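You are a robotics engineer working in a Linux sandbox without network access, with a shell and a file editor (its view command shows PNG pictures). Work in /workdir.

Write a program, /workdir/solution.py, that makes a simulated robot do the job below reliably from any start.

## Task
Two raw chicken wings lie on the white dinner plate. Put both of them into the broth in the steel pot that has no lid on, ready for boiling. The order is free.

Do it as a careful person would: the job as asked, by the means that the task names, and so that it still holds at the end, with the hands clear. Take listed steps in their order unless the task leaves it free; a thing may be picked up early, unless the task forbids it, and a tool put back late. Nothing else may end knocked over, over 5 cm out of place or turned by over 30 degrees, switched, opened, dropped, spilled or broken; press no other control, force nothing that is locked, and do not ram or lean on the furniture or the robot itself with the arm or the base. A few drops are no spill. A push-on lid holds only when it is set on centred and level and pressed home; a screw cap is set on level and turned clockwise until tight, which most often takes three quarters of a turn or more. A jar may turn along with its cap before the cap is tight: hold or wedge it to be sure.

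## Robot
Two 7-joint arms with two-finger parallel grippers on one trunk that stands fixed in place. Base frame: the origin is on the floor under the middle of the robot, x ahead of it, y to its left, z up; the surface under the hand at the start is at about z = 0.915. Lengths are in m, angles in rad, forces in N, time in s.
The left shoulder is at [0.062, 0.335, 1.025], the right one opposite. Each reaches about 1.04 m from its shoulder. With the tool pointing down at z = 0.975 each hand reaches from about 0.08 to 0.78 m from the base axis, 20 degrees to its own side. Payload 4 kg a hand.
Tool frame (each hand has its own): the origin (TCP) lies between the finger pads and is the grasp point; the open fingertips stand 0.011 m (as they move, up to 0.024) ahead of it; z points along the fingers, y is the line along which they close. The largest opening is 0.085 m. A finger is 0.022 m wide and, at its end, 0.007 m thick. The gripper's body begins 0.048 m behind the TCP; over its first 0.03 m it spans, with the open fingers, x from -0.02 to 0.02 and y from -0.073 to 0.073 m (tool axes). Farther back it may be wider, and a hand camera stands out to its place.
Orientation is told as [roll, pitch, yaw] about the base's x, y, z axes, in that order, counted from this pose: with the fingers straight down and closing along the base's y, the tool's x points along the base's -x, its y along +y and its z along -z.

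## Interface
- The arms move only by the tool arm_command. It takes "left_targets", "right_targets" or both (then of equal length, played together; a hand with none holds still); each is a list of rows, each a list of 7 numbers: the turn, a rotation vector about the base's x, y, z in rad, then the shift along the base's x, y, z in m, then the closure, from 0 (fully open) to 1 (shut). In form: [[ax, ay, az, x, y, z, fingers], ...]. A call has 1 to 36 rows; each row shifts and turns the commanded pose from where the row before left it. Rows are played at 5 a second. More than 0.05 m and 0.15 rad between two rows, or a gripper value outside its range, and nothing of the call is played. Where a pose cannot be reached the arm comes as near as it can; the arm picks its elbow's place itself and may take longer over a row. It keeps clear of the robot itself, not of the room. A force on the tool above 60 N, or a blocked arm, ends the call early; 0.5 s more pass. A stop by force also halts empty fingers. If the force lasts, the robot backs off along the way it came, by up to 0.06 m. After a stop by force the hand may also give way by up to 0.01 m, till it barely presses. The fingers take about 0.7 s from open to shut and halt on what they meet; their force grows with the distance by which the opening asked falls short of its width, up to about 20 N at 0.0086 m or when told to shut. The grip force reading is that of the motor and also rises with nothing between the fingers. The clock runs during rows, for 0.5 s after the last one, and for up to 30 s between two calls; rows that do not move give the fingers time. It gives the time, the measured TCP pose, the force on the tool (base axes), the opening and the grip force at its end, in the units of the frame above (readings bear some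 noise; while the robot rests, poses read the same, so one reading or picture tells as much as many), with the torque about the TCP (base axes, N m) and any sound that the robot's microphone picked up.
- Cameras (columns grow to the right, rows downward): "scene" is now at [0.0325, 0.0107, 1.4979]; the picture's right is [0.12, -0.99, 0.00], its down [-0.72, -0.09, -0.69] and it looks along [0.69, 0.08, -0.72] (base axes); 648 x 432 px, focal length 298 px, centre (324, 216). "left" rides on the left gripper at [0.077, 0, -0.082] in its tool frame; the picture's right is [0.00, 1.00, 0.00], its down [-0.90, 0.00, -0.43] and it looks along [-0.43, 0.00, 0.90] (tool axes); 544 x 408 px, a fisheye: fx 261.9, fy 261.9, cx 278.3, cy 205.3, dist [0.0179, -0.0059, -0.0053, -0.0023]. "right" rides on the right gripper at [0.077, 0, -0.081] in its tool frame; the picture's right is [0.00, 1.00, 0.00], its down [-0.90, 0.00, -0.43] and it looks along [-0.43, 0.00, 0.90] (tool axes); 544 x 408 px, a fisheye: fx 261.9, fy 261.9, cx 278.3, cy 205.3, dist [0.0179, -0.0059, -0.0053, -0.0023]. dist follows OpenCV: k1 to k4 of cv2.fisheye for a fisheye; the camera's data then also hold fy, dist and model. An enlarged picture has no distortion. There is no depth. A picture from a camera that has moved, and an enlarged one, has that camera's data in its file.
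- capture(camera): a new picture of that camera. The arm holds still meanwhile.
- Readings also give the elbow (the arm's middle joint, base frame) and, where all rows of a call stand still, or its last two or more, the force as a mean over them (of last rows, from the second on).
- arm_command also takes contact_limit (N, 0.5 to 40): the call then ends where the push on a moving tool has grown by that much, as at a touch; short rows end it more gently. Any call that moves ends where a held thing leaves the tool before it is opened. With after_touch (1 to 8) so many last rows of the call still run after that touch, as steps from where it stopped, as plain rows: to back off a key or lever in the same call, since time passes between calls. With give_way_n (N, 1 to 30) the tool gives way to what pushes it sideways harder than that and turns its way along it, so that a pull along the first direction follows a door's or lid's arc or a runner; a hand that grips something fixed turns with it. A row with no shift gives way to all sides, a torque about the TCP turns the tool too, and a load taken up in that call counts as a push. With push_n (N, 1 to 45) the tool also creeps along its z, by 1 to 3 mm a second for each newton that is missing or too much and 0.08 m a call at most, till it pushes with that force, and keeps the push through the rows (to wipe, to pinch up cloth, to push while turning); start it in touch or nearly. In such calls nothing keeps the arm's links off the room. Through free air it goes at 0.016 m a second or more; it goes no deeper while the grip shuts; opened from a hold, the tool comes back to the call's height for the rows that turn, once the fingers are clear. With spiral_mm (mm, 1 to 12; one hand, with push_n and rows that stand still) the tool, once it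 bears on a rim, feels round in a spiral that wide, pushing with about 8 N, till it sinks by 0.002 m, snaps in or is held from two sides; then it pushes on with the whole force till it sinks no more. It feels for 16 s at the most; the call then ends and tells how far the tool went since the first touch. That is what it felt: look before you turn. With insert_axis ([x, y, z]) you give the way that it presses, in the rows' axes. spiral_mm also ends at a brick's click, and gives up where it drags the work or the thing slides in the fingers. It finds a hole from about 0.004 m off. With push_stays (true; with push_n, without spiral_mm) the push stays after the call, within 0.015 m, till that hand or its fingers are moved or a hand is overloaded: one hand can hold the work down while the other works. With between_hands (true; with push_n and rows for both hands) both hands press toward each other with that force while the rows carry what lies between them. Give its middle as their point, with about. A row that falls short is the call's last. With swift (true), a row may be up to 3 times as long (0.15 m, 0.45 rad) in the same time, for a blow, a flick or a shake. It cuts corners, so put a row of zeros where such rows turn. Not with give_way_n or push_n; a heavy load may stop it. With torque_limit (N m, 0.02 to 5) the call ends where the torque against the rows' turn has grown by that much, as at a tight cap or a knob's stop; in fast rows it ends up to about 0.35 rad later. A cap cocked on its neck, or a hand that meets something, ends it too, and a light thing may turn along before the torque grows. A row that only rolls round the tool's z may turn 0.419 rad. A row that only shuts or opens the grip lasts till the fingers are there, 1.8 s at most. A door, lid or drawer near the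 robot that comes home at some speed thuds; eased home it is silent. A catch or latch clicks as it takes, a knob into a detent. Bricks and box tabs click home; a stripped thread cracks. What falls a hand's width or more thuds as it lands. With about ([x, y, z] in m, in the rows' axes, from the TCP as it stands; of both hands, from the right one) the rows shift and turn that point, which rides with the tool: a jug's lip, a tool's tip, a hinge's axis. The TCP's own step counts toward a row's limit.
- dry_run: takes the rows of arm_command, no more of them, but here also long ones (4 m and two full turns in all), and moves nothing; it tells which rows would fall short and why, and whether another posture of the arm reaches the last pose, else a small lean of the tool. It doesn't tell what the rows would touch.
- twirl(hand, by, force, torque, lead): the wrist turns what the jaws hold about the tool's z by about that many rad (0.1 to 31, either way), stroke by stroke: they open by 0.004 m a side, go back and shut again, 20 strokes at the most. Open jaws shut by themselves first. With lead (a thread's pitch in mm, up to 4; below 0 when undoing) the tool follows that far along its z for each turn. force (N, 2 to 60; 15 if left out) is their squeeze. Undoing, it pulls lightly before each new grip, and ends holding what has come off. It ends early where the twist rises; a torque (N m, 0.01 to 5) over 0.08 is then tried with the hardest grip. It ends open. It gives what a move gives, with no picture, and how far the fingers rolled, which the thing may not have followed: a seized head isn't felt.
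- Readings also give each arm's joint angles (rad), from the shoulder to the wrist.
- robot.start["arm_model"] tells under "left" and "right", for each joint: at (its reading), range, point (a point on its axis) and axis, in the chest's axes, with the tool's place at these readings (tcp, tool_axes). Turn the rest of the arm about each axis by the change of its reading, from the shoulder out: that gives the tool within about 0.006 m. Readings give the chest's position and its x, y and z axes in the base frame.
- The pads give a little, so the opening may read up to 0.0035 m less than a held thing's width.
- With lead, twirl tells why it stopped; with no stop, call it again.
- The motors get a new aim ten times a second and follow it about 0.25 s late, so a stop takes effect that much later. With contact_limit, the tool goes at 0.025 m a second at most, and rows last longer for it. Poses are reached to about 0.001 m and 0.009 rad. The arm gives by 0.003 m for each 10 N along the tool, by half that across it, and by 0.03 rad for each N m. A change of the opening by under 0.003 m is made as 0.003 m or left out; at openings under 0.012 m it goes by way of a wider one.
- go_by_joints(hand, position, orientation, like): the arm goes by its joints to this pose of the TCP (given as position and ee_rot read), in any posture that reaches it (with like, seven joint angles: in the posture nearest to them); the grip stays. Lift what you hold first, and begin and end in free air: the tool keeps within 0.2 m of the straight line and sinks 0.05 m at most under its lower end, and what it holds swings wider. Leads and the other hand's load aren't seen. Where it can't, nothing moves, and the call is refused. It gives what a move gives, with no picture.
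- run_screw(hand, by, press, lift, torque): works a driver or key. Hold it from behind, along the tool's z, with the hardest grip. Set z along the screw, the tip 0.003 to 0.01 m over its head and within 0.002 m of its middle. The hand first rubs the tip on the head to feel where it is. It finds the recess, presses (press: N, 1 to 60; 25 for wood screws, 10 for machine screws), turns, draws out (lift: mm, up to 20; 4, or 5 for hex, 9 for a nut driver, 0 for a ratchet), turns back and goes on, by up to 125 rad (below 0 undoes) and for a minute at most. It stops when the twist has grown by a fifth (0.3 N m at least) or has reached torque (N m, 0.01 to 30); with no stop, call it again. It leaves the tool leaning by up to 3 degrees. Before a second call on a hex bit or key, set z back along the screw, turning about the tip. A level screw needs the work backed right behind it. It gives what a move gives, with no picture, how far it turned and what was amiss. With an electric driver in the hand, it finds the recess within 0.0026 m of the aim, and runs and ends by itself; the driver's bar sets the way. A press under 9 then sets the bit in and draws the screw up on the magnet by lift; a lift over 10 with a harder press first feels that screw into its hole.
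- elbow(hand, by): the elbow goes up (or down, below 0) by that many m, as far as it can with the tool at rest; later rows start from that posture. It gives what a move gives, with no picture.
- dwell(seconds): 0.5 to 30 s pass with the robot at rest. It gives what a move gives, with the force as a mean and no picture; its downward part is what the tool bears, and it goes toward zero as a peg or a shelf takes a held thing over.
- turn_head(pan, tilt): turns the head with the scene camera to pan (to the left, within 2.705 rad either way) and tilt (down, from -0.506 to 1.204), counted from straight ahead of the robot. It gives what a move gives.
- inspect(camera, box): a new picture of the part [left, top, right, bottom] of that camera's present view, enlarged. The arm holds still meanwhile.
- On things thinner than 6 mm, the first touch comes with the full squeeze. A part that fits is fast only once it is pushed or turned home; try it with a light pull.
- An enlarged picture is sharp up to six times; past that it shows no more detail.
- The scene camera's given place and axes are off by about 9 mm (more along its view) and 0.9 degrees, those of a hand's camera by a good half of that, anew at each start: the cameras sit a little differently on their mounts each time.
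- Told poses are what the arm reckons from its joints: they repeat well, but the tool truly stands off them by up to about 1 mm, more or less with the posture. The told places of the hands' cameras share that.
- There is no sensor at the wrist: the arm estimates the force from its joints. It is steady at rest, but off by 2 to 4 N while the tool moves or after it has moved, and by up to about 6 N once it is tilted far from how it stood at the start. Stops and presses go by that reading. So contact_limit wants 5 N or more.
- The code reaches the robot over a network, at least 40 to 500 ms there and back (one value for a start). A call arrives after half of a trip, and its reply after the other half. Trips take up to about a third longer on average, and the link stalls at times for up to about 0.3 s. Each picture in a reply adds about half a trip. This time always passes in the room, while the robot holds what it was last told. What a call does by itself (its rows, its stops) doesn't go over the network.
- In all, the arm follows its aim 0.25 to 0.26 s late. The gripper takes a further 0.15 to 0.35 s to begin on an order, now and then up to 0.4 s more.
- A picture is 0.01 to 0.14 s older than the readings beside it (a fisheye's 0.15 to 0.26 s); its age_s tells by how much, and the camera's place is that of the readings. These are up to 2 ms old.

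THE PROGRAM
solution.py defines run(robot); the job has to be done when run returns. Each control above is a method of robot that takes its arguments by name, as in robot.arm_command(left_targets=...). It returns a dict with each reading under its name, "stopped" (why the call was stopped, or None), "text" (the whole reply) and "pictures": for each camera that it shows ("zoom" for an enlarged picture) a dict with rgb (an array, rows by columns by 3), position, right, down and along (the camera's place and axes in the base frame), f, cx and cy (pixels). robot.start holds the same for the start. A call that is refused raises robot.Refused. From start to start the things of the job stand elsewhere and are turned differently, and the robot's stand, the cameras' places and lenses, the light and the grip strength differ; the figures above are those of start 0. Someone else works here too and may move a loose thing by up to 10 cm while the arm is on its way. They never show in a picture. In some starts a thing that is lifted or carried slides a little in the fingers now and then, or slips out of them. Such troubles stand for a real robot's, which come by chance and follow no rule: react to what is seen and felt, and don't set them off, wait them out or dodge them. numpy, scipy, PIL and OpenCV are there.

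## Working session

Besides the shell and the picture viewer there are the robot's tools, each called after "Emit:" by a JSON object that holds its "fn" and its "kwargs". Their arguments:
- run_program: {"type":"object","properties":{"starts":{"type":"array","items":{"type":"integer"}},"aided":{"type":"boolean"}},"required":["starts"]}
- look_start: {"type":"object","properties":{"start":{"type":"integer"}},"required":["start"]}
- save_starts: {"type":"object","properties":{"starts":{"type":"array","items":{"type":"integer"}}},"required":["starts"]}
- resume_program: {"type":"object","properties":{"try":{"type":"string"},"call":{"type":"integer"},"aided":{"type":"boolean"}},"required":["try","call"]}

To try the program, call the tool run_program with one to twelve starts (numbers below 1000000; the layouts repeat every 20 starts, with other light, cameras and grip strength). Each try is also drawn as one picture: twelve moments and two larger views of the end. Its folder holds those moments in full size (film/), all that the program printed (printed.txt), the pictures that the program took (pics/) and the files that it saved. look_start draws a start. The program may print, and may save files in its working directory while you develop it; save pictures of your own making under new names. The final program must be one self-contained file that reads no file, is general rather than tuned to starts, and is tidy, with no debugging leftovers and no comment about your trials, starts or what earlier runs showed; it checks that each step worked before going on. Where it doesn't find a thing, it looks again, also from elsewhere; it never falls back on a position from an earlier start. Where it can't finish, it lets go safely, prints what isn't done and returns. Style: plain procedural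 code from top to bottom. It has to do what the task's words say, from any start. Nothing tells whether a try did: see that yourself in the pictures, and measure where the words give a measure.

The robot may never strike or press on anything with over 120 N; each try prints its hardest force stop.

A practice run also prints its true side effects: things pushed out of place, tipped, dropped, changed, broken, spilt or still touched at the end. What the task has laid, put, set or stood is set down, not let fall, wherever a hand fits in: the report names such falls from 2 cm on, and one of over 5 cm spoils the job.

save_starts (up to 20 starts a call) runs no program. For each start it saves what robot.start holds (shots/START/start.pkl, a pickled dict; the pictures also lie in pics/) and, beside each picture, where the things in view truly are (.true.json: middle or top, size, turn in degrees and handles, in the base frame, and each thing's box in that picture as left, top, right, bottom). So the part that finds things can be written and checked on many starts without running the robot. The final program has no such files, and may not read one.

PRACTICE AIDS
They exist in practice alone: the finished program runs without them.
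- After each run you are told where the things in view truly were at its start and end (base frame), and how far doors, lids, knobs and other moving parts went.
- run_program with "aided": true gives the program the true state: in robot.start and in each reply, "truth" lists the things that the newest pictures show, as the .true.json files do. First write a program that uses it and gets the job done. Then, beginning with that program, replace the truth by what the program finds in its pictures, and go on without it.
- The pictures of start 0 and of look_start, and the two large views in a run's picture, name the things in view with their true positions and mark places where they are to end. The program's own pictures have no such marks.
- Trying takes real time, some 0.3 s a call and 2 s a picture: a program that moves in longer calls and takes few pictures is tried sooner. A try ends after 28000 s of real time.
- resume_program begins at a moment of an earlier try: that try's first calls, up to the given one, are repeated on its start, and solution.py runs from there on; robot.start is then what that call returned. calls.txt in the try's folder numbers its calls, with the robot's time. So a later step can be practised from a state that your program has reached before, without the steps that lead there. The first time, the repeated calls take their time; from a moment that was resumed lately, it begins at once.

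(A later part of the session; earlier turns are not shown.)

Emit:
{"fn": "run_program", "kwargs": {"starts": [101,102,103,104,105,106,107,108]}}

```text
start 101: the program ran to its end; ended at 327 s after 194 calls; force stops 0; side effects: none; picture: runs/022_start101/film.png
truly, at the start (base frame, m): chicken wing middle [0.414, -0.12, 0.938]; stock pot middle [0.68, 0.033, 1.003], turned -90.0 degrees; chicken wing middle [0.317, -0.122, 0.936]; dinner plate middle [0.36, -0.12, 0.927], turned -90.0 degrees; salt canister lid middle [0.789, 0.327, 1.06], turned -28.0 degrees; trivet middle [0.62, 0.64, 0.924], turned -90.0 degrees; red salt canister middle [0.789, 0.327, 0.989], turned -28.0 degrees
truly, at the end (base frame, m): chicken wing middle [0.705, 0.055, 0.938]; stock pot middle [0.68, 0.033, 1.003], turned -90.0 degrees; chicken wing middle [0.531, -0.212, 0.929]; dinner plate middle [0.36, -0.12, 0.927], turned -90.0 degrees; foam meat tray middle [0.64, -0.293, 0.938], turned -109.0 degrees; salt canister lid middle [0.789, 0.327, 1.06], turned -28.0 degrees; soaked meat pad middle [0.637, -0.293, 0.923], its own corners [[0.612, -0.144, 0.921], [0.524, -0.387, 0.921], [0.658, -0.437, 0.927], [0.744, -0.197, 0.925]], 100% lying open
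truly, parts that move: top pantry drawers pan drawer slides from 0 (shut) to 475 (open) mm: 0 at the start, 0 to 0 on the way, 0 at the end; left rear knob turns from 180 (shut) to 0 (open) degrees: 180 at the start, 180 to 180 on the way, 180 at the end; left front knob turns from 180 (shut) to 0 (open) degrees: 180 at the start, 180 to 180 on the way, 180 at the end; middle pantry drawers pan drawer slides from 0 (shut) to 475 (open) mm: 0 at the start, 0 to 0 on the way, 0 at the end; timer start button slides from 0 (shut) to 4 (open) mm: -0 at the start, -0 to -0 on the way, -0 at the end
TEST drop at 0.57 [ 0.51  -0.014  1.2  ]
Not done: only 1 of the two wings could be seen in the broth.

start 102: the program ran to its end; ended at 308 s after 182 calls; force stops 0; side effects: none; picture: runs/022_start102/film.png
truly, at the start (base frame, m): chicken wing middle [0.414, -0.07, 0.938]; stock pot middle [0.68, 0.083, 1.003], turned -90.0 degrees; chicken wing middle [0.317, -0.072, 0.936]; dinner plate middle [0.36, -0.07, 0.927], turned -90.0 degrees; salt canister lid middle [0.789, 0.377, 1.06], turned -28.0 degrees; red salt canister middle [0.789, 0.377, 0.989], turned -28.0 degrees
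truly, at the end (base frame, m): stock pot middle [0.68, 0.083, 1.003], turned -90.0 degrees; salt canister lid middle [0.789, 0.377, 1.06], turned -28.0 degrees; foam meat tray middle [0.623, -0.231, 0.938], turned -97.0 degrees; soaked meat pad middle [0.622, -0.233, 0.922], its own corners [[0.566, -0.091, 0.921], [0.529, -0.347, 0.921], [0.669, -0.37, 0.928], [0.708, -0.118, 0.925]], 100% lying open
truly, parts that move: top pantry drawers pan drawer slides from 0 (shut) to 475 (open) mm: 0 at the start, 0 to 0 on the way, 0 at the end; left rear knob turns from 180 (shut) to 0 (open) degrees: 180 at the start, 180 to 180 on the way, 180 at the end; left front knob turns from 180 (shut) to 0 (open) degrees: 180 at the start, 180 to 180 on the way, 180 at the end; middle pantry drawers pan drawer slides from 0 (shut) to 475 (open) mm: 0 at the start, 0 to 0 on the way, 0 at the end; timer start button slides from 0 (shut) to 4 (open) mm: -0 at the start, -0 to -0 on the way, -0 at the end
TEST drop at 0.35 [ 0.441 -0.001  1.2  ]
TEST drop at 0.3 [0.46  0.011 1.199]
Both wings lie in the broth.

start 103: the program ran to its end; ended at 262 s after 135 calls; force stops 0; side effects: none; picture: runs/022_start103/film.png
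truly, at the start (base frame, m): chicken wing middle [0.414, -0.02, 0.938]; stock pot middle [0.68, 0.133, 1.003], turned -90.0 degrees; chicken wing middle [0.317, -0.022, 0.936]; foam meat tray middle [0.623, -0.181, 0.938], turned -97.0 degrees; soaked meat pad middle [0.622, -0.183, 0.922], its own corners [[0.566, -0.041, 0.921], [0.529, -0.297, 0.921], [0.669, -0.32, 0.928], [0.708, -0.068, 0.925]], 100% lying open; dinner plate middle [0.36, -0.02, 0.927], turned -90.0 degrees; tongs middle [0.656, -0.545, 0.93], turned 0.0 degrees; salt canister lid middle [0.789, 0.427, 1.06], turned -28.0 degrees; top pantry drawers pan drawer middle [0.447, -0.08, 0.782], slid to 0.0 (shut 0.0, open 0.475)
truly, at the end (base frame, m): stock pot middle [0.68, 0.133, 1.003], turned -90.0 degrees; salt canister lid middle [0.789, 0.427, 1.06], turned -28.0 degrees; dinner plate middle [0.357, -0.016, 0.927], turned -86.0 degrees; tongs middle [0.656, -0.545, 0.93], turned 0.0 degrees
truly, parts that move: top pantry drawers pan drawer slides from 0 (shut) to 475 (open) mm: 0 at the start, 0 to 0 on the way, 0 at the end; left rear knob turns from 180 (shut) to 0 (open) degrees: 180 at the start, 180 to 180 on the way, 180 at the end; left front knob turns from 180 (shut) to 0 (open) degrees: 180 at the start, 180 to 180 on the way, 180 at the end; middle pantry drawers pan drawer slides from 0 (shut) to 475 (open) mm: 0 at the start, 0 to 0 on the way, 0 at the end; timer start button slides from 0 (shut) to 4 (open) mm: -0 at the start, -0 to -0 on the way, -0 at the end
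TEST drop at 0.37 [0.446 0.052 1.2  ]
TEST drop at 0.32 [0.458 0.027 1.199]
Both wings lie in the broth.

start 104: the program ran to its end; ended at 242 s after 128 calls; force stops 0; side effects: none; picture: runs/022_start104/film.png
truly, at the start (base frame, m): chicken wing middle [0.414, -0.12, 0.938]; stock pot middle [0.68, 0.033, 1.003], turned -90.0 degrees; chicken wing middle [0.317, -0.122, 0.936]; dinner plate middle [0.36, -0.12, 0.927], turned -90.0 degrees; salt canister lid middle [0.789, 0.327, 1.06], turned -28.0 degrees; trivet middle [0.62, 0.64, 0.924], turned -90.0 degrees; red salt canister middle [0.789, 0.327, 0.989], turned -28.0 degrees
truly, at the end (base frame, m): stock pot middle [0.68, 0.033, 1.003], turned -90.0 degrees; dinner plate middle [0.36, -0.12, 0.927], turned -90.0 degrees; foam meat tray middle [0.623, -0.281, 0.938], turned -97.0 degrees; soaked meat pad middle [0.622, -0.283, 0.922], its own corners [[0.566, -0.141, 0.921], [0.529, -0.397, 0.921], [0.669, -0.42, 0.928], [0.708, -0.168, 0.925]], 100% lying open; salt canister lid middle [0.789, 0.327, 1.06], turned -28.0 degrees
truly, parts that move: top pantry drawers pan drawer slides from 0 (shut) to 475 (open) mm: 0 at the start, 0 to 0 on the way, 0 at the end; left rear knob turns from 180 (shut) to 0 (open) degrees: 180 at the start, 180 to 180 on the way, 180 at the end; left front knob turns from 180 (shut) to 0 (open) degrees: 180 at the start, 180 to 180 on the way, 180 at the end; timer start button slides from 0 (shut) to 4 (open) mm: -0 at the start, -0 to -0 on the way, -0 at the end; middle pantry drawers pan drawer slides from 0 (shut) to 475 (open) mm: 0 at the start, 0 to 0 on the way, 0 at the end
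TEST drop at 0.3 [ 0.422 -0.056  1.2  ]
TEST drop at 0.22 [ 0.452 -0.054  1.199]
Both wings lie in the broth.

start 105: the program ran to its end; ended at 185 s after 98 calls; force stops 0; side effects: none; picture: runs/022_start105/film.png
truly, at the start (base frame, m): chicken wing middle [0.414, -0.07, 0.938]; stock pot middle [0.68, 0.083, 1.003], turned -90.0 degrees; chicken wing middle [0.317, -0.072, 0.936]; dinner plate middle [0.36, -0.07, 0.927], turned -90.0 degrees; foam meat tray middle [0.623, -0.231, 0.938], turned -97.0 degrees; soaked meat pad middle [0.622, -0.233, 0.922], its own corners [[0.566, -0.091, 0.921], [0.529, -0.347, 0.921], [0.669, -0.37, 0.928], [0.708, -0.118, 0.925]], 100% lying open; top pantry drawers pan drawer middle [0.447, -0.13, 0.782], slid to 0.0 (shut 0.0, open 0.475); tongs middle [0.656, -0.595, 0.93], turned 0.0 degrees
truly, at the end (base frame, m): stock pot middle [0.68, 0.083, 1.003], turned -90.0 degrees; salt canister lid middle [0.789, 0.377, 1.06], turned -28.0 degrees; foam meat tray middle [0.623, -0.231, 0.938], turned -97.0 degrees; soaked meat pad middle [0.622, -0.233, 0.922], its own corners [[0.566, -0.091, 0.921], [0.529, -0.347, 0.921], [0.669, -0.37, 0.928], [0.708, -0.118, 0.925]], 100% lying open; dinner plate middle [0.36, -0.07, 0.927], turned -90.0 degrees
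truly, parts that move: top pantry drawers pan drawer slides from 0 (shut) to 475 (open) mm: 0 at the start, 0 to 0 on the way, 0 at the end; left rear knob turns from 180 (shut) to 0 (open) degrees: 180 at the start, 180 to 180 on the way, 180 at the end; left front knob turns from 180 (shut) to 0 (open) degrees: 180 at the start, 180 to 180 on the way, 180 at the end; middle pantry drawers pan drawer slides from 0 (shut) to 475 (open) mm: 0 at the start, 0 to 0 on the way, 0 at the end; timer start button slides from 0 (shut) to 4 (open) mm: -0 at the start, -0 to -0 on the way, -0 at the end
TEST drop at 0.23 [ 0.4   -0.016  1.199]
TEST drop at 0.5 [0.494 0.02  1.2  ]
Both wings lie in the broth.

start 106: the program ran to its end; ended at 216 s after 120 calls; force stops 0; side effects: none; picture: runs/022_start106/film.png
truly, at the start (base frame, m): chicken wing middle [0.414, -0.02, 0.938]; stock pot middle [0.68, 0.133, 1.003], turned -90.0 degrees; chicken wing middle [0.317, -0.022, 0.936]; foam meat tray middle [0.623, -0.181, 0.938], turned -97.0 degrees; soaked meat pad middle [0.622, -0.183, 0.922], its own corners [[0.566, -0.041, 0.921], [0.529, -0.297, 0.921], [0.669, -0.32, 0.928], [0.708, -0.068, 0.925]], 100% lying open; dinner plate middle [0.36, -0.02, 0.927], turned -90.0 degrees; tongs middle [0.656, -0.545, 0.93], turned 0.0 degrees; salt canister lid middle [0.789, 0.427, 1.06], turned -28.0 degrees; top pantry drawers pan drawer middle [0.447, -0.08, 0.782], slid to 0.0 (shut 0.0, open 0.475)
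truly, at the end (base frame, m): stock pot middle [0.68, 0.133, 1.003], turned -90.0 degrees; salt canister lid middle [0.789, 0.427, 1.06], turned -28.0 degrees; dinner plate middle [0.36, -0.02, 0.927], turned -90.0 degrees; tongs middle [0.656, -0.545, 0.93], turned 0.0 degrees
truly, parts that move: top pantry drawers pan drawer slides from 0 (shut) to 475 (open) mm: 0 at the start, 0 to 0 on the way, 0 at the end; left rear knob turns from 180 (shut) to 0 (open) degrees: 180 at the start, 180 to 180 on the way, 180 at the end; left front knob turns from 180 (shut) to 0 (open) degrees: 180 at the start, 180 to 180 on the way, 180 at the end; middle pantry drawers pan drawer slides from 0 (shut) to 475 (open) mm: 0 at the start, 0 to 0 on the way, 0 at the end; timer start button slides from 0 (shut) to 4 (open) mm: -0 at the start, -0 to -0 on the way, -0 at the end
TEST drop at 0.23 [0.4   0.036 1.199]
TEST drop at 0.44 [0.485 0.059 1.2  ]
Both wings lie in the broth.

start 107: the program ran to its end; ended at 443 s after 235 calls; force stops 0; side effects: none; picture: runs/022_start107/film.png
truly, at the start (base frame, m): chicken wing middle [0.414, -0.12, 0.938]; stock pot middle [0.68, 0.033, 1.003], turned -90.0 degrees; chicken wing middle [0.317, -0.122, 0.936]; salt canister lid middle [0.789, 0.327, 1.06], turned -28.0 degrees; red salt canister middle [0.789, 0.327, 0.989], turned -28.0 degrees; dinner plate middle [0.36, -0.12, 0.927], turned -90.0 degrees; trivet middle [0.62, 0.64, 0.924], turned -90.0 degrees; blue ceramic salt pig middle [0.895, 0.341, 0.996], turned -90.0 degrees
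truly, at the end (base frame, m): chicken wing middle [0.68, -0.012, 0.938]; stock pot middle [0.68, 0.033, 1.003], turned -90.0 degrees; chicken wing middle [0.538, 0.051, 0.929]; dinner plate middle [0.359, -0.121, 0.927], turned -90.0 degrees; foam meat tray middle [0.623, -0.281, 0.938], turned -97.0 degrees; soaked meat pad middle [0.622, -0.283, 0.922], its own corners [[0.566, -0.141, 0.921], [0.529, -0.397, 0.921], [0.669, -0.42, 0.928], [0.708, -0.168, 0.925]], 100% lying open; salt canister lid middle [0.789, 0.327, 1.06], turned -28.0 degrees
truly, parts that move: top pantry drawers pan drawer slides from 0 (shut) to 475 (open) mm: 0 at the start, 0 to 0 on the way, 0 at the end; left rear knob turns from 180 (shut) to 0 (open) degrees: 180 at the start, 180 to 180 on the way, 180 at the end; left front knob turns from 180 (shut) to 0 (open) degrees: 180 at the start, 180 to 180 on the way, 180 at the end; middle pantry drawers pan drawer slides from 0 (shut) to 475 (open) mm: 0 at the start, 0 to 0 on the way, 0 at the end; timer start button slides from 0 (shut) to 4 (open) mm: -0 at the start, -0 to -0 on the way, -0 at the end
TEST drop at 0.35 [ 0.438 -0.047  1.2  ]
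TEST drop at 0.43 [ 0.517 -0.036  1.2  ]
Not done: only 1 of the two wings could be seen in the broth.

start 108: the program ran to its end; ended at 236 s after 122 calls; force stops 0; side effects: none; picture: runs/022_start108/film.png
truly, at the start (base frame, m): chicken wing middle [0.414, -0.07, 0.938]; stock pot middle [0.68, 0.083, 1.003], turned -90.0 degrees; chicken wing middle [0.317, -0.072, 0.936]; dinner plate middle [0.36, -0.07, 0.927], turned -90.0 degrees; foam meat tray middle [0.623, -0.231, 0.938], turned -97.0 degrees; soaked meat pad middle [0.622, -0.233, 0.922], its own corners [[0.566, -0.091, 0.921], [0.529, -0.347, 0.921], [0.669, -0.37, 0.928], [0.708, -0.118, 0.925]], 100% lying open; top pantry drawers pan drawer middle [0.447, -0.13, 0.782], slid to 0.0 (shut 0.0, open 0.475); salt canister lid middle [0.789, 0.377, 1.06], turned -28.0 degrees; tongs middle [0.656, -0.595, 0.93], turned 0.0 degrees; red salt canister middle [0.789, 0.377, 0.989], turned -28.0 degrees
truly, at the end (base frame, m): stock pot middle [0.68, 0.083, 1.003], turned -90.0 degrees; salt canister lid middle [0.789, 0.377, 1.06], turned -28.0 degrees; foam meat tray middle [0.623, -0.231, 0.938], turned -97.0 degrees; soaked meat pad middle [0.622, -0.233, 0.922], its own corners [[0.566, -0.091, 0.921], [0.529, -0.347, 0.921], [0.669, -0.37, 0.928], [0.708, -0.118, 0.925]], 100% lying open; dinner plate middle [0.36, -0.07, 0.927], turned -90.0 degrees
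truly, parts that move: top pantry drawers pan drawer slides from 0 (shut) to 475 (open) mm: 0 at the start, 0 to 0 on the way, 0 at the end; left rear knob turns from 180 (shut) to 0 (open) degrees: 180 at the start, 180 to 180 on the way, 180 at the end; left front knob turns from 180 (shut) to 0 (open) degrees: 180 at the start, 180 to 180 on the way, 180 at the end; middle pantry drawers pan drawer slides from 0 (shut) to 475 (open) mm: 0 at the start, 0 to 0 on the way, 0 at the end; timer start button slides from 0 (shut) to 4 (open) mm: -0 at the start, -0 to -0 on the way, -0 at the end
TEST drop at 0.38 [0.449 0.002 1.2  ]
TEST drop at 0.24 [ 0.434 -0.036  1.2  ]
Both wings lie in the broth.
```

```bash
cd /workdir && python3 dev/summ.py 022
```

```text
022_start101 327.3 pot[] g(0.325,-0.097)>(0.324,-0.095) TEST drop at 0.57 [ 0.51 -0.014 1.2 ] heard', 'thud')] pot[] g(0.418,-0.116)>(0.416,-0.111) touch0.95 pot[41] g(0.521,-0.069) SLIP t115.1 [0.513, -0.073, 0.964]  slide [ 0.541 -0.061] [-0.021 -0.077] touch0.965  slide [ 0.53 -0.094] [-0. -0.08] touch0.956  slide [ 0.528 -0.17 ] [-0.04 -0.069] g(0.509,-0.225)  slide [ 0.509 -0.22 ] [0.021 0.077] touch0.959  slide [ 0.526 -0.149] [-0.021 -0.077] pot[41] pot[40] pot[40] pot[40] pot[40] pot[40] pot[40] Not done
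022_start102 308.3 pot[] g(0.326,-0.05)>(0.324,-0.053) TEST drop at 0.35 [ 0.441 -0.001 1.2 ] heard', 'thud')] pot[] g(0.408,-0.029)>(0.405,-0.04) touch0.948 pot[33] g(0.39,-0.008)>(0.388,-0.008) TEST drop at 0.3 [0.46 0.011 1.199] heard', 'thud')] pot[32] g(0.457,0.047)>(0.458,0.047) slide t161.3 z0.99 (0.0241, 12.2)->(0.0231, 10.1) SLIP t164.3 [0.438, 0.045, 1.064] g(0.5,0.035) SLIP t185.1 [0.49, 0.033, 0.964] g(0.498,0.023) SLIP t210.1 [0.49, 0.018, 0.963]  slide [0.523 0.03 ] [-0.057 0.057]  slide [0.509 0.093] [-0.057 0.057] g(0.48,0.152) touch0.949 pot[85] Both win
022_start103 261.6 pot[] g(0.325,0.)>(0.324,-0.002) TEST drop at 0.37 [0.446 0.052 1.2 ] heard', 'thud')] pot[] g(0.407,0.008)>(0.409,0.013) touch0.95 pot[39] g(0.369,0.086)>(0.366,0.087) touch0.951 g(0.368,-0.027)>(0.368,-0.028) TEST drop at 0.32 [0.458 0.027 1.199] heard', 'thud')] pot[39] g(0.443,0.059)>(0.365,-0.025)>(0.364,-0.024) touch0.95 pot[39, 29] Both win
022_start104 241.8 pot[] g(0.327,-0.102)>(0.324,-0.099) TEST drop at 0.3 [ 0.422 -0.056 1.2 ] heard', 'thud')] pot[] g(0.416,-0.082)>(0.416,-0.076) slide t89.5 z0.969 (0.0164, 11.1)->(0.0149, 3.9) g(0.393,-0.128)>(0.39,-0.122) touch0.95 pot[40] g(0.422,-0.051)>(0.421,-0.053) TEST drop at 0.22 [ 0.452 -0.054 1.199] heard', 'thud')] pot[40] g(0.317,-0.175)>(0.314,-0.173) touch0.948 pot[40, 49] Both win
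022_start105 185.3 pot[] g(0.326,-0.051)>(0.326,-0.05) TEST drop at 0.23 [ 0.4 -0.016 1.199] heard', 'thud')] pot[] g(0.397,-0.042)>(0.393,-0.039) touch0.949 pot[33] g(0.338,-0.058)>(0.342,-0.055) TEST drop at 0.5 [0.494 0.02 1.2 ] heard', 'thud, thud')] pot[34] g(0.34,-0.08)>(0.341,-0.078) touch0.949 pot[42, 35] Both win
022_start106 216.2 pot[] g(0.326,0.001)>(0.324,0.004) TEST drop at 0.23 [0.4 0.036 1.199] heard', 'thud')] pot[] g(0.413,-0.032)>(0.416,-0.028) slide t74.2 z0.968 (0.0376, 11.9)->(0.0376, 9.2) touch0.95 pot[38] g(0.45,0.026)>(0.349,-0.008)>(0.35,-0.008) TEST drop at 0.44 [0.485 0.059 1.2 ] heard', 'thud')] pot[39] g(0.491,0.108) slide t179.2 z0.963 (0.028, 10.8)->(0.0272, 7.6) slide t201.9 z0.953 (0.02, 9.7)->(0.0188, 5.9) touch0.953 pot[38, 38] Both win
022_start107 443.3 pot[] g(0.325,-0.104)>(0.325,-0.098) TEST drop at 0.35 [ 0.438 -0.047 1.2 ] heard', 'thud')] pot[] g(0.398,-0.142)>(0.397,-0.14) touch0.949 pot[37] g(0.45,-0.087)>(0.453,-0.085) TEST drop at 0.43 [ 0.517 -0.036 1.2 ] heard', 'thud')] pot[38] g(0.489,-0.008)>(0.491,0.006)>(0.484,0.021)>(0.483,0.035)>(0.487,0.051)  slide [0.522 0.06 ] [-0.069 0.04 ]  slide [0.521 0.055] [-0.077 0.021] g(0.484,0.058)  slide [0.524 0.064] [-0.077 0.021]  slide [0.523 0.059] [-0.069 0.04 ] g(0.483,0.06)  slide [0.525 0.064] [-0.077 0.021]  slide [0.524 0.059] [-0.077 0.021] Not done
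022_start108 236.1 pot[] g(0.326,-0.052)>(0.324,-0.053) TEST drop at 0.38 [0.449 0.002 1.2 ] pot[] g(0.408,-0.059)>(0.407,-0.059) touch0.952 pot[42] g(0.437,0.031) slide t131.6 z0.988 (0.0288, 11.0)->(0.0275, 11.8) g(0.366,-0.077)>(0.367,-0.077) TEST drop at 0.24 [ 0.434 -0.036 1.2 ] heard', 'thud')] pot[42] g(0.314,-0.037)>(0.314,-0.029) touch0.951 pot[41, 39] Both win
```

```bash
cd /workdir && cat dev/build.sh && wc -l dev/main.py && sed -n 1,420p dev/main.py
```

```text
#!/bin/bash
# dev build: keeps the #DEV lines and sends their prints to trace.txt;  final build: strips them
cd /workdir
if [ "$1" = final ]; then
python3 - <<'PY'
import re
s=''.join(l for l in open('dev/main.py') if not l.rstrip().endswith('#DEV'))
open('solution.py','w').write(re.sub(r'\n{4,}','\n\n\n',s))
PY
else
python3 - "$@" <<'PY'
import sys
s=open('dev/main.py').read()
s=s.replace('LOG = []  #DEV','''LOG = []
import builtins
TR = open("trace.txt", "w")
def print(*a):
    builtins.print(*a, file=TR, flush=True)
    if isinstance(a[0], str) and not a[0].startswith(" "): builtins.print(*a)''')
for f in sys.argv[1:]: s+='\n'+open(f).read()
open('solution.py','w').write(s)
PY
fi
python3 -m py_compile solution.py
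814 dev/main.py
"""Put the two chicken wings from the dinner plate into the broth of the open pot.

A pose is [x, y, z, yaw, lean_x, lean_y]: the TCP, the turn about the fingers, and the angle
by which the fingers point away from straight down, toward the base's x and y.
"""
import cv2
import numpy as np
from scipy import ndimage
from scipy.spatial.transform import Rotation
import pickle  #DEV
LOG = []  #DEV
np.set_printoptions(suppress=True, linewidth=200)  #DEV

# Sizes of the things (m); heights are in the base frame.
COUNTER_Z = 0.915
PLATE_R, PLATE_Z = 0.134, 0.939
PLATE_PROFILE = ([0.070, 0.090, PLATE_R, PLATE_R + 0.001], [0.922, 0.936, 0.940, COUNTER_Z])
POT_INNER_R, POT_OUTER_R, POT_HANDLE_R = 0.113, 0.128, 0.165
POT_FLOOR_Z, POT_RIM_Z = 0.922, 1.090
WING_Z = 0.938
WING_AREA = 0.0040

# The robot.
SIDE = {"left": 1, "right": -1}
UPPER_ARM, FOREARM, WRIST_TO_TCP = 0.420, 0.314, 0.310
FULL_OPENING = 0.085
FINGER_WIDTH, FINGER_THICKNESS = 0.022, 0.007
ELBOW_UP = [0.0, 0.1, 0.0, 1.1, 0.0, 1.9, 0.0]
TRAVEL_Z = 1.20
GRIP_FORCE = 13.0
MOST_ROUNDS = 16

# Outer points of knuckles, hand camera, rear box, wrist module and wrist, in tool axes.
HAND_POINTS = np.array(
    [(x, s * y, z) for s in (1, -1) for x, y, z in [
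        (0.02, 0.062, -0.02), (-0.02, 0.062, -0.02), (0.02, 0.075, -0.05), (-0.02, 0.075, -0.05),
        (0.02, 0.075, -0.09), (-0.02, 0.075, -0.09), (0.092, 0.018, -0.065), (0.107, 0.018, -0.09),
        (-0.062, 0.02, -0.06), (-0.062, 0.02, -0.10), (0.085, 0.045, -0.12), (0.085, 0.045, -0.15)]]
    + [(0.045 * np.cos(a), 0.045 * np.sin(a), z)
       for a in np.arange(8) * np.pi / 4 for z in (-0.12, -0.16, -0.20, -0.24)])


# ---------------------------------------------------------------- geometry

def unit(angle):
    return np.array([np.cos(angle), np.sin(angle)])


def norm(vectors):
    return np.linalg.norm(vectors, axis=-1)


def toward(start, end):
    """The level unit vector from one place to another."""
    return (end[:2] - start[:2]) / norm(end[:2] - start[:2])


def shoulder(hand):
    return np.array([0.06, 0.33 * SIDE[hand], 1.025])


def bearing(hand, place):
    """Direction from the shoulder to a place."""
    dx, dy = np.asarray(place)[:2] - shoulder(hand)[:2]
    return np.arctan2(dy, dx)


def turn_of(pose):
    return Rotation.from_rotvec([pose[5], -pose[4], 0]) * Rotation.from_euler("z", pose[3])


def to_base(pose, points):
    """Points given in tool axes, in the base frame."""
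    return pose[:3] + turn_of(pose).apply(np.asarray(points) * [-1, 1, -1])


def backward(pose):
    """The change of a pose for each metre that the hand draws back along its fingers."""
    return np.r_[to_base(pose, [0, 0, -1]) - pose[:3], 0, 0, 0]


def pose_now(rig):
    hand, state = rig["hand"], rig["state"]
    position = np.array(state[hand + "_position"])
    turn = Rotation.from_euler("xyz", state[hand + "_ee_rot"])
    along = turn.apply([0, 0, -1])
    lean = along[:2] / np.sinc(np.arccos(min(1.0, -along[2])) / np.pi)
    yaw = (Rotation.from_rotvec([lean[1], -lean[0], 0]).inv() * turn).as_rotvec()[2]
    outward = bearing(hand, position)
    return np.r_[position, outward + (yaw - outward) % (2 * np.pi), lean]


def reaching(rig, xy, z, yaw=None, lean=(0.0, 0.0)):
    """The pose at a place, leaning outward as much more as the arm needs to get there.
    Without a yaw the hand camera is on the far side."""
    outward = bearing(rig["hand"], xy)
    pose = np.r_[xy, z, outward + np.pi if yaw is None else yaw, lean]
    for _ in range(45):
        span = to_base(pose, [0, 0, -WRIST_TO_TCP]) - shoulder(rig["hand"])
        length = norm(span)
        if length < 0.70:
            inner = np.arccos((FOREARM ** 2 + length ** 2 - UPPER_ARM ** 2) / (2 * FOREARM * length))
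            bend = np.arcsin(span[2] / length) - inner + np.pi / 2 - pose[4:] @ unit(outward)
            if bend < 1.9:
                break
        pose[4:] += 0.02 * unit(outward)
    return pose


def fingertips(opening):
    """Corners of the two fingertips in tool axes; they stand out farther as they close."""
    ahead = 0.024 - 1.8 * opening ** 2
    return np.array([(x, s * (opening / 2 + y), ahead) for s in (1, -1)
                     for x in (-FINGER_WIDTH / 2, FINGER_WIDTH / 2) for y in (0, FINGER_THICKNESS)])


def room_beside_pot(rig, pose):
    """How far the hand stays from the outside of the pot, wherever its handles point."""
    points = to_base(pose, np.r_[HAND_POINTS, fingertips(FULL_OPENING)])
    radius = np.where(points[:, 2] > POT_RIM_Z - 0.06, POT_HANDLE_R, POT_OUTER_R)
    return np.maximum(norm(points[:, :2] - rig["pot"]) - radius, points[:, 2] - POT_RIM_Z).min()


# ---------------------------------------------------------------- motion

def move(robot, rig, poses, step=0.035, **options):
    """Go through the poses with the present finger order. Tells whether the last was reached."""
    at, rows = pose_now(rig), []
    closure = float(np.clip(1 - rig["opening"] / FULL_OPENING, 0, 1))
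    for goal in poses:
        count = int(np.ceil(max(norm((goal - at)[:3]) / step, norm((goal - at)[3:]) / 0.12, 1)))
        change = (goal - at) / count
        for _ in range(count):
            turn = (turn_of(at + change) * turn_of(at).inv()).as_rotvec()
            rows.append([*turn.tolist(), *change[:3].tolist(), closure])
            at = at + change
    for first in range(0, len(rows), 36):
        targets = {rig["hand"] + "_targets": rows[first:first + 36]}
        rig["state"] = robot.arm_command(**targets, **options)
        note(rig, "move")  #DEV
        if rig["state"]["stopped"] or "out of reach" in rig["state"]["text"]:
            return False
    return norm(pose_now(rig)[:3] - at[:3]) < 0.01


def set_fingers(robot, rig, opening):
    rig["opening"] = float(np.clip(opening, 0, FULL_OPENING))
    row = [0, 0, 0, 0, 0, 0, 1 - rig["opening"] / FULL_OPENING]
    rig["state"] = robot.arm_command(**{rig["hand"] + "_targets": [row]})
    note(rig, "fingers")  #DEV


def travel(robot, rig, goal):
    """Go to a pose in free air: straight if the way is short or high and clear of the pot, else over it."""
    here = pose_now(rig)
    line = [here + t * (goal - here) for t in np.linspace(0, 1, 15)]
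    least = np.clip(min(room_beside_pot(rig, here), room_beside_pot(rig, goal)) - 0.003, 0, 0.03)
    short_or_high = norm((goal - here)[:2]) < 0.17 or min(here[2], goal[2]) > POT_RIM_Z + 0.045
    if short_or_high and min(room_beside_pot(rig, pose) for pose in line) >= least:
        return move(robot, rig, [goal])
    above = [reaching(rig, pose[:2], max(pose[2], TRAVEL_Z), pose[3], pose[4:]) for pose in (here, goal)]
    return move(robot, rig, above + [goal])


def park(robot, rig, hand):
    """Bring a hand up and out to its side, out of the head camera's view."""
    shift = np.array([0.34, 0.40 * SIDE[hand], 1.22]) - rig["state"][hand + "_position"]
    count = int(norm(shift) / 0.035) + 1
    row = [0, 0, 0, *(shift / count).tolist(), 0]
    rig["state"] = robot.arm_command(**{hand + "_targets": [row] * count})


def grip_reading(rig):
    return rig["state"][rig["hand"] + "_opening"], rig["state"][rig["hand"] + "_finger_force"]


def holding(rig):
    opening, force = grip_reading(rig)
    return opening > 0.012 and force > 2.5


def squeeze(robot, rig):
    """Close on soft meat step by step until the grip is firm. Tells whether something is held."""
    for _ in range(8):
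        opening, force = grip_reading(rig)
        if force > 0.8 * GRIP_FORCE or rig["opening"] < 0.013:
            break
        set_fingers(robot, rig, rig["opening"] - max(0.003, 0.0009 * (GRIP_FORCE - force)))
    return holding(rig)


# ---------------------------------------------------------------- pictures

def camera_axes(picture):
    return np.array([picture["right"], picture["down"], picture["along"]])


def corrected(picture, error):
    """A hand camera's picture with its mounting error (shift in its axes, roll) taken out."""
    axes = camera_axes(picture)
    right, down, _ = Rotation.from_rotvec([0, 0, error[3]]).as_matrix() @ axes
    return dict(picture, position=picture["position"] + error[:3] @ axes, right=right, down=down)


def hand_picture(robot, rig):
    LOG.append(robot.capture(camera=rig["hand"])["pictures"][rig["hand"]]); LOG[-1] = (LOG[-1], dict(rig, state=None), pose_now(rig)); return corrected(LOG[-1][0], rig["camera_error"])  #DEV
    picture = robot.capture(camera=rig["hand"])["pictures"][rig["hand"]]
    return corrected(picture, rig["camera_error"])


def project(picture, points):
    """Column, row and depth at which points of the base frame show."""
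    x, y, z = np.moveaxis((points - picture["position"]) @ camera_axes(picture).T, -1, 0)
    if picture.get("model") == "fisheye":
        radius = np.hypot(x, y) + 1e-9
        angle = np.arctan2(radius, z)
        scale = angle * np.polyval([*picture["dist"][::-1], 1], angle ** 2) / radius
    else:
        scale = 1 / np.maximum(z, 1e-3)
    return (picture["cx"] + picture["f"] * x * scale,
            picture["cy"] + picture.get("fy", picture["f"]) * y * scale, z)


def top_view(picture, centre, half, z, pitch):
    """The picture laid onto the level plane at height z: colours, places and what is in view."""
    steps = np.arange(-round(half / pitch), round(half / pitch) + 1) * pitch
    xy = np.dstack(np.meshgrid(centre[0] + steps, centre[1] + steps, indexing="ij"))
    col, row, depth = project(picture, np.dstack([xy, np.full(xy.shape[:2], z)]))
    height, width = picture["rgb"].shape[:2]
    seen = (depth > 0.02) & (col > 1) & (col < width - 2) & (row > 1) & (row < height - 2)
    rgb = cv2.remap(picture["rgb"].astype(np.float32), col.astype(np.float32), row.astype(np.float32),
                    cv2.INTER_LINEAR)
    return rgb, xy, seen


def disc(radius):
    return cv2.getStructuringElement(cv2.MORPH_ELLIPSE, (2 * round(radius) + 1,) * 2)


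def find_rings(picture, centre, half, z, radii, pitch):
    """Level circles with edges between the two radii, best first: (score, centre, colour inside)."""
    rgb, xy, seen = top_view(picture, centre, half, z, pitch)
    along_x, along_y = np.gradient(cv2.GaussianBlur(np.log(rgb.mean(2) + 10), (0, 0), 1.0))
    edges = (along_x + 1j * along_y) ** 2
    edges *= ndimage.binary_erosion(seen, iterations=3) / (np.abs(edges) + 0.03 ** 2)
    steps = np.arange(-int(radii[1] / pitch) - 1, int(radii[1] / pitch) + 2) * pitch
    offset = steps[:, None] + 1j * steps
    ring = ((abs(offset) >= radii[0]) & (abs(offset) <= radii[1])) * np.exp(2j * np.angle(offset))
    ring /= np.abs(ring).sum()
    score = sum(cv2.filter2D(part(edges), -1, part(ring), borderType=cv2.BORDER_CONSTANT)
                for part in (np.real, np.imag))
    rings = []
    for peak in map(tuple, np.argwhere((score == ndimage.maximum_filter(score, 31)) & (score > 0.2))):
        inside = seen & (abs(norm(xy - xy[peak]) - 0.7 * radii[0]) < 0.2 * radii[0])
        if inside.any():
            rings.append((score[peak], xy[peak], np.median(rgb[inside], axis=0)))
    return sorted(rings, key=lambda found: -found[0])


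def find_plate(picture, centre, half, pitch):
    """Centre and colour of the bright round plate, or None."""
    radii = (PLATE_R - 2 * pitch, PLATE_R + 2 * pitch)
    for score, xy, colour in find_rings(picture, centre, half, PLATE_Z, radii, pitch):
        print("   plate ring", round(score, 2), xy.round(3), colour.round())  #DEV
        if score > 0.4 and colour.mean() > 1.5 * np.percentile(picture["rgb"], 35):
            return xy, colour
    return None


def find_pot(picture, centre, half, pitch, white):
    """Centre of the open pot's rim, or None. It is dark inside, where a lid would be light."""
    for score, xy, colour in find_rings(picture, centre, half, POT_RIM_Z, (POT_INNER_R, POT_OUTER_R + 0.001), pitch):
        print("   pot ring", round(score, 2), xy.round(3), round(colour.mean() / white.mean(), 2))  #DEV
        if score > 0.28 and colour.mean() < 0.45 * white.mean():
            return xy
    return None


def fit_camera_error(picture, pose, opening):
    """The hand camera's mounting error, from the outline of the dark fingertips against the plate,
    and how well that outline fits (1 at best)."""
    inner, outer, edge = opening / 2, opening / 2 + FINGER_THICKNESS, FINGER_WIDTH / 2
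    tip = fingertips(opening)[0, 2]
    outline = [((edge, inner, tip), (-edge, inner, tip), (0, -0.7, 0.4)),
               ((edge, inner, tip), (edge, outer, tip), (0.5, 0, 0.7)),
               ((edge, outer, tip), (edge, outer, tip - 0.012), (0, 0.8, 0))]
    points = np.concatenate([np.linspace(start, end, 8)[1:-1] for start, end, _ in outline])
    outward = np.repeat([direction for _, _, direction in outline], 6, axis=0)
    points, outward = (np.r_[half, half * [1, -1, 1]] for half in (points, outward))
    red = cv2.GaussianBlur(picture["rgb"][..., 0].astype(np.float32), (0, 0), 0.7)
    bright = np.clip((red / np.percentile(red, 90) - 0.3) / 0.4, 0, 1)
    best = np.zeros(4)
    for step, count, rolls, margin in ((0.0015, 15, (0,), 0.002), (0.0005, 6, np.arange(-6, 7) * 0.005, 0.001)):
        shifts = best[:3] + (np.indices([2 * count + 1] * 3).reshape(3, -1).T - count) * step
        best_contrast = -np.inf
        for roll in rolls:
            rolled = corrected(picture, np.array([0, 0, 0, roll]))
            values = []
            for side in (margin, -margin):
                samples = to_base(pose, points + side * outward) - (shifts @ camera_axes(picture))[:, None]
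                col, row, _ = project(rolled, samples)
                values.append(ndimage.map_coordinates(bright, [row, col], order=1))
            contrast = (values[0] - values[1]).mean(1)
            if contrast.max() > best_contrast:
                best, best_contrast = np.r_[shifts[contrast.argmax()], roll], contrast.max()
    print("   camera", (best * 1000).round(1), round(best_contrast, 2))  #DEV
    return best, best_contrast


def patches(mask, pitch, least_area):
    """The connected parts of a mask that are large enough."""
    labels, count = ndimage.label(mask)
    sizes = np.bincount(labels.ravel())
    return [labels == k for k in range(1, count + 1) if sizes[k] * pitch ** 2 >= least_area]


def find_wings(picture, rig, centre, half):
    """The places that each wing outside the pot covers. A wing is redder than the plate. Beside the
    plate it also has to be yellower than the meat tray's pad and to stand out from the dark counter."""
    pitch = 0.001
    rgb, xy, seen = top_view(picture, centre, half, WING_Z, pitch)
    red, green, blue = np.moveaxis(np.log((cv2.GaussianBlur(rgb, (0, 0), 1.2) + 3) / (rig["white"] + 3)), -1, 0)
    redness, yellowness = red - green, cv2.GaussianBlur(green - blue, (0, 0), 3)
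    plate = norm(xy - rig["plate"]) < PLATE_R + 0.003
    for z in np.linspace(WING_Z, POT_RIM_Z, 8):
        share = (z - WING_Z) / (picture["position"][2] - WING_Z)
        seen &= norm(xy + share * (picture["position"][:2] - xy) - rig["pot"]) > POT_OUTER_R
    skin = seen & (red > -1.2) & (redness > np.where(red > -0.6, 0.11, 0.19)) & (redness < 0.6)
    skin &= plate | (yellowness > 0.05)
    skin = cv2.morphologyEx(skin.astype(np.uint8), cv2.MORPH_CLOSE, disc(0.002 / pitch))
    skin = cv2.morphologyEx(ndimage.binary_fill_holes(skin).astype(np.uint8), cv2.MORPH_OPEN, disc(0.004 / pitch))
    wings = []
    for patch in patches(skin, pitch, 0.45 * WING_AREA):
        around = abs(ndimage.distance_transform_edt(~patch) * pitch - 0.006) < 0.002
        stands_out = np.mean((plate | (red < np.median(red[patch]) - 0.3))[around]) > 0.75
        sized = patch.sum() * pitch ** 2 < 2.7 * WING_AREA and ndimage.distance_transform_edt(patch).max() * pitch > 0.013
        coloured = 0.15 < np.median(redness[patch]) < 0.45 and np.mean((plate | (yellowness > 0.115))[patch]) > 0.5
        print("   blob", xy[patch].mean(0).round(3), round(patch.sum() / 100), stands_out, sized, coloured, [round(float(np.median(a[patch])), 2) for a in (red, redness, yellowness)])  #DEV
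        if stands_out and sized and coloured:
            wings.append(xy[patch])
    return wings


def find_wings_in_pot(picture, pot):
    """The places that wings cover in the broth, where they are lighter and pinker than the floor."""
    pitch = 0.002
    rgb, xy, _ = top_view(picture, pot, 0.14, WING_Z, pitch)
    floor = norm(xy - pot) < POT_INNER_R - 0.005
    red, green, blue = np.moveaxis(np.log(cv2.GaussianBlur(rgb, (0, 0), 1.3) + 3), -1, 0)
    pink = red - 2 * green + blue
    lighter = cv2.morphologyEx(np.ascontiguousarray(red), cv2.MORPH_TOPHAT, disc(0.03 / pitch))
    flesh = floor & (lighter + 4 * (pink - np.percentile(pink[floor], 35)) > 0.42)
    flesh = cv2.morphologyEx(flesh.astype(np.uint8), cv2.MORPH_OPEN, disc(0.005 / pitch))
    wings = [xy[patch] - pot for patch in patches(flesh, pitch, 0.3 * WING_AREA)]
    count = sum(2 if len(wing) * pitch ** 2 > 1.45 * WING_AREA else 1 for wing in wings)
    print("   in pot", [((p.mean(0) + pot).round(3), round(len(p) * 0.04)) for p in wings])  #DEV
    return np.concatenate(wings + [np.zeros((0, 2))]), count


# ---------------------------------------------------------------- planning

def support_height(rig, xy):
    return np.interp(norm(xy - rig["plate"]), *PLATE_PROFILE)


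def on_plate(rig, place):
    return norm(place[:2] - rig["plate"]) < PLATE_R


def in_well(rig, place):
    """Whether a place is within the plate's flat rim."""
    return norm(place[:2] - rig["plate"]) < 0.10


def under_rim(rig, wing):
    """Whether a wing lies so close beside the plate that a part of it may be under the rim."""
    return not on_plate(rig, wing.mean(0)) and norm(wing - rig["plate"]).min() < PLATE_R + 0.012


def lowered(rig, pose, opening, width):
    """The pose at the height where the closing fingertips just clear the plate or the counter."""
    tips = to_base(pose, np.r_[fingertips(opening), fingertips(0.7 * width)])
    return pose + [0, 0, 0.002 - (tips[:, 2] - support_height(rig, tips[:, :2])).min(), 0, 0, 0]


def grips_on(wing, others):
    """Ways to pinch a wing's outline: (merit, middle, yaw, width, opening)."""
    centre = wing.mean(0)
    found = []
    size = 201
    for yaw in np.radians(np.arange(0, 180, 5)):
        axes = np.array([unit(yaw), unit(yaw + np.pi / 2)])
        own, taken = np.zeros((2, size, size), np.uint8)
        for grid, places in ((own, wing), (taken, np.concatenate([wing] + others))):
            cells = np.round((places - centre) @ axes.T * 1000).astype(int) + size // 2
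            grid[tuple(cells[((cells >= 0) & (cells < size)).all(1)].T)] = 1
            grid[:] = cv2.morphologyEx(grid, cv2.MORPH_CLOSE, disc(1))
        for at in range(size // 2 - 40, size // 2 + 41, 2):
            blocked = np.r_[0, taken[at - 13:at + 14].any(0), 0]
            bounds = np.flatnonzero(np.diff(blocked)).reshape(-1, 2)
            for k, (low, high) in enumerate(bounds):
                width = high - low
                gaps = (low - bounds[k - 1, 1] if k else 99, bounds[k + 1, 0] - high if k + 1 < len(bounds) else 99)
                if not 20 <= width <= 76 or min(gaps) < 9:
                    continue
                play = [min((gap - 7) / 2, 8, (84 - width) / 2) for gap in gaps]
                fill = own[at - 11:at + 12, low:high].mean()
                across = (low - play[0] + high + play[1] - 1) / 2 - size // 2
                lever = np.hypot(at - size // 2, 0.5 * across)
                merit = (10 * fill - 0.06 * lever + 0.25 * min(*play, 6)
                         - 0.1 * max(0, 36 - width) - 0.05 * max(0, width - 55))
                middle = centre + np.array([at - size // 2, across]) @ axes / 1000
                if fill > 0.6:
                    found.append((merit, middle, yaw, width / 1000, (width + sum(play)) / 1000))
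    return sorted(found, key=lambda grip: -grip[0])


def plan_grasp(rig, wing, others):
    """The best grip that the hand has room for and that has not failed before, or None.
    Near the pot the hand leans away from it, but only so that both fingertips stay low."""
```

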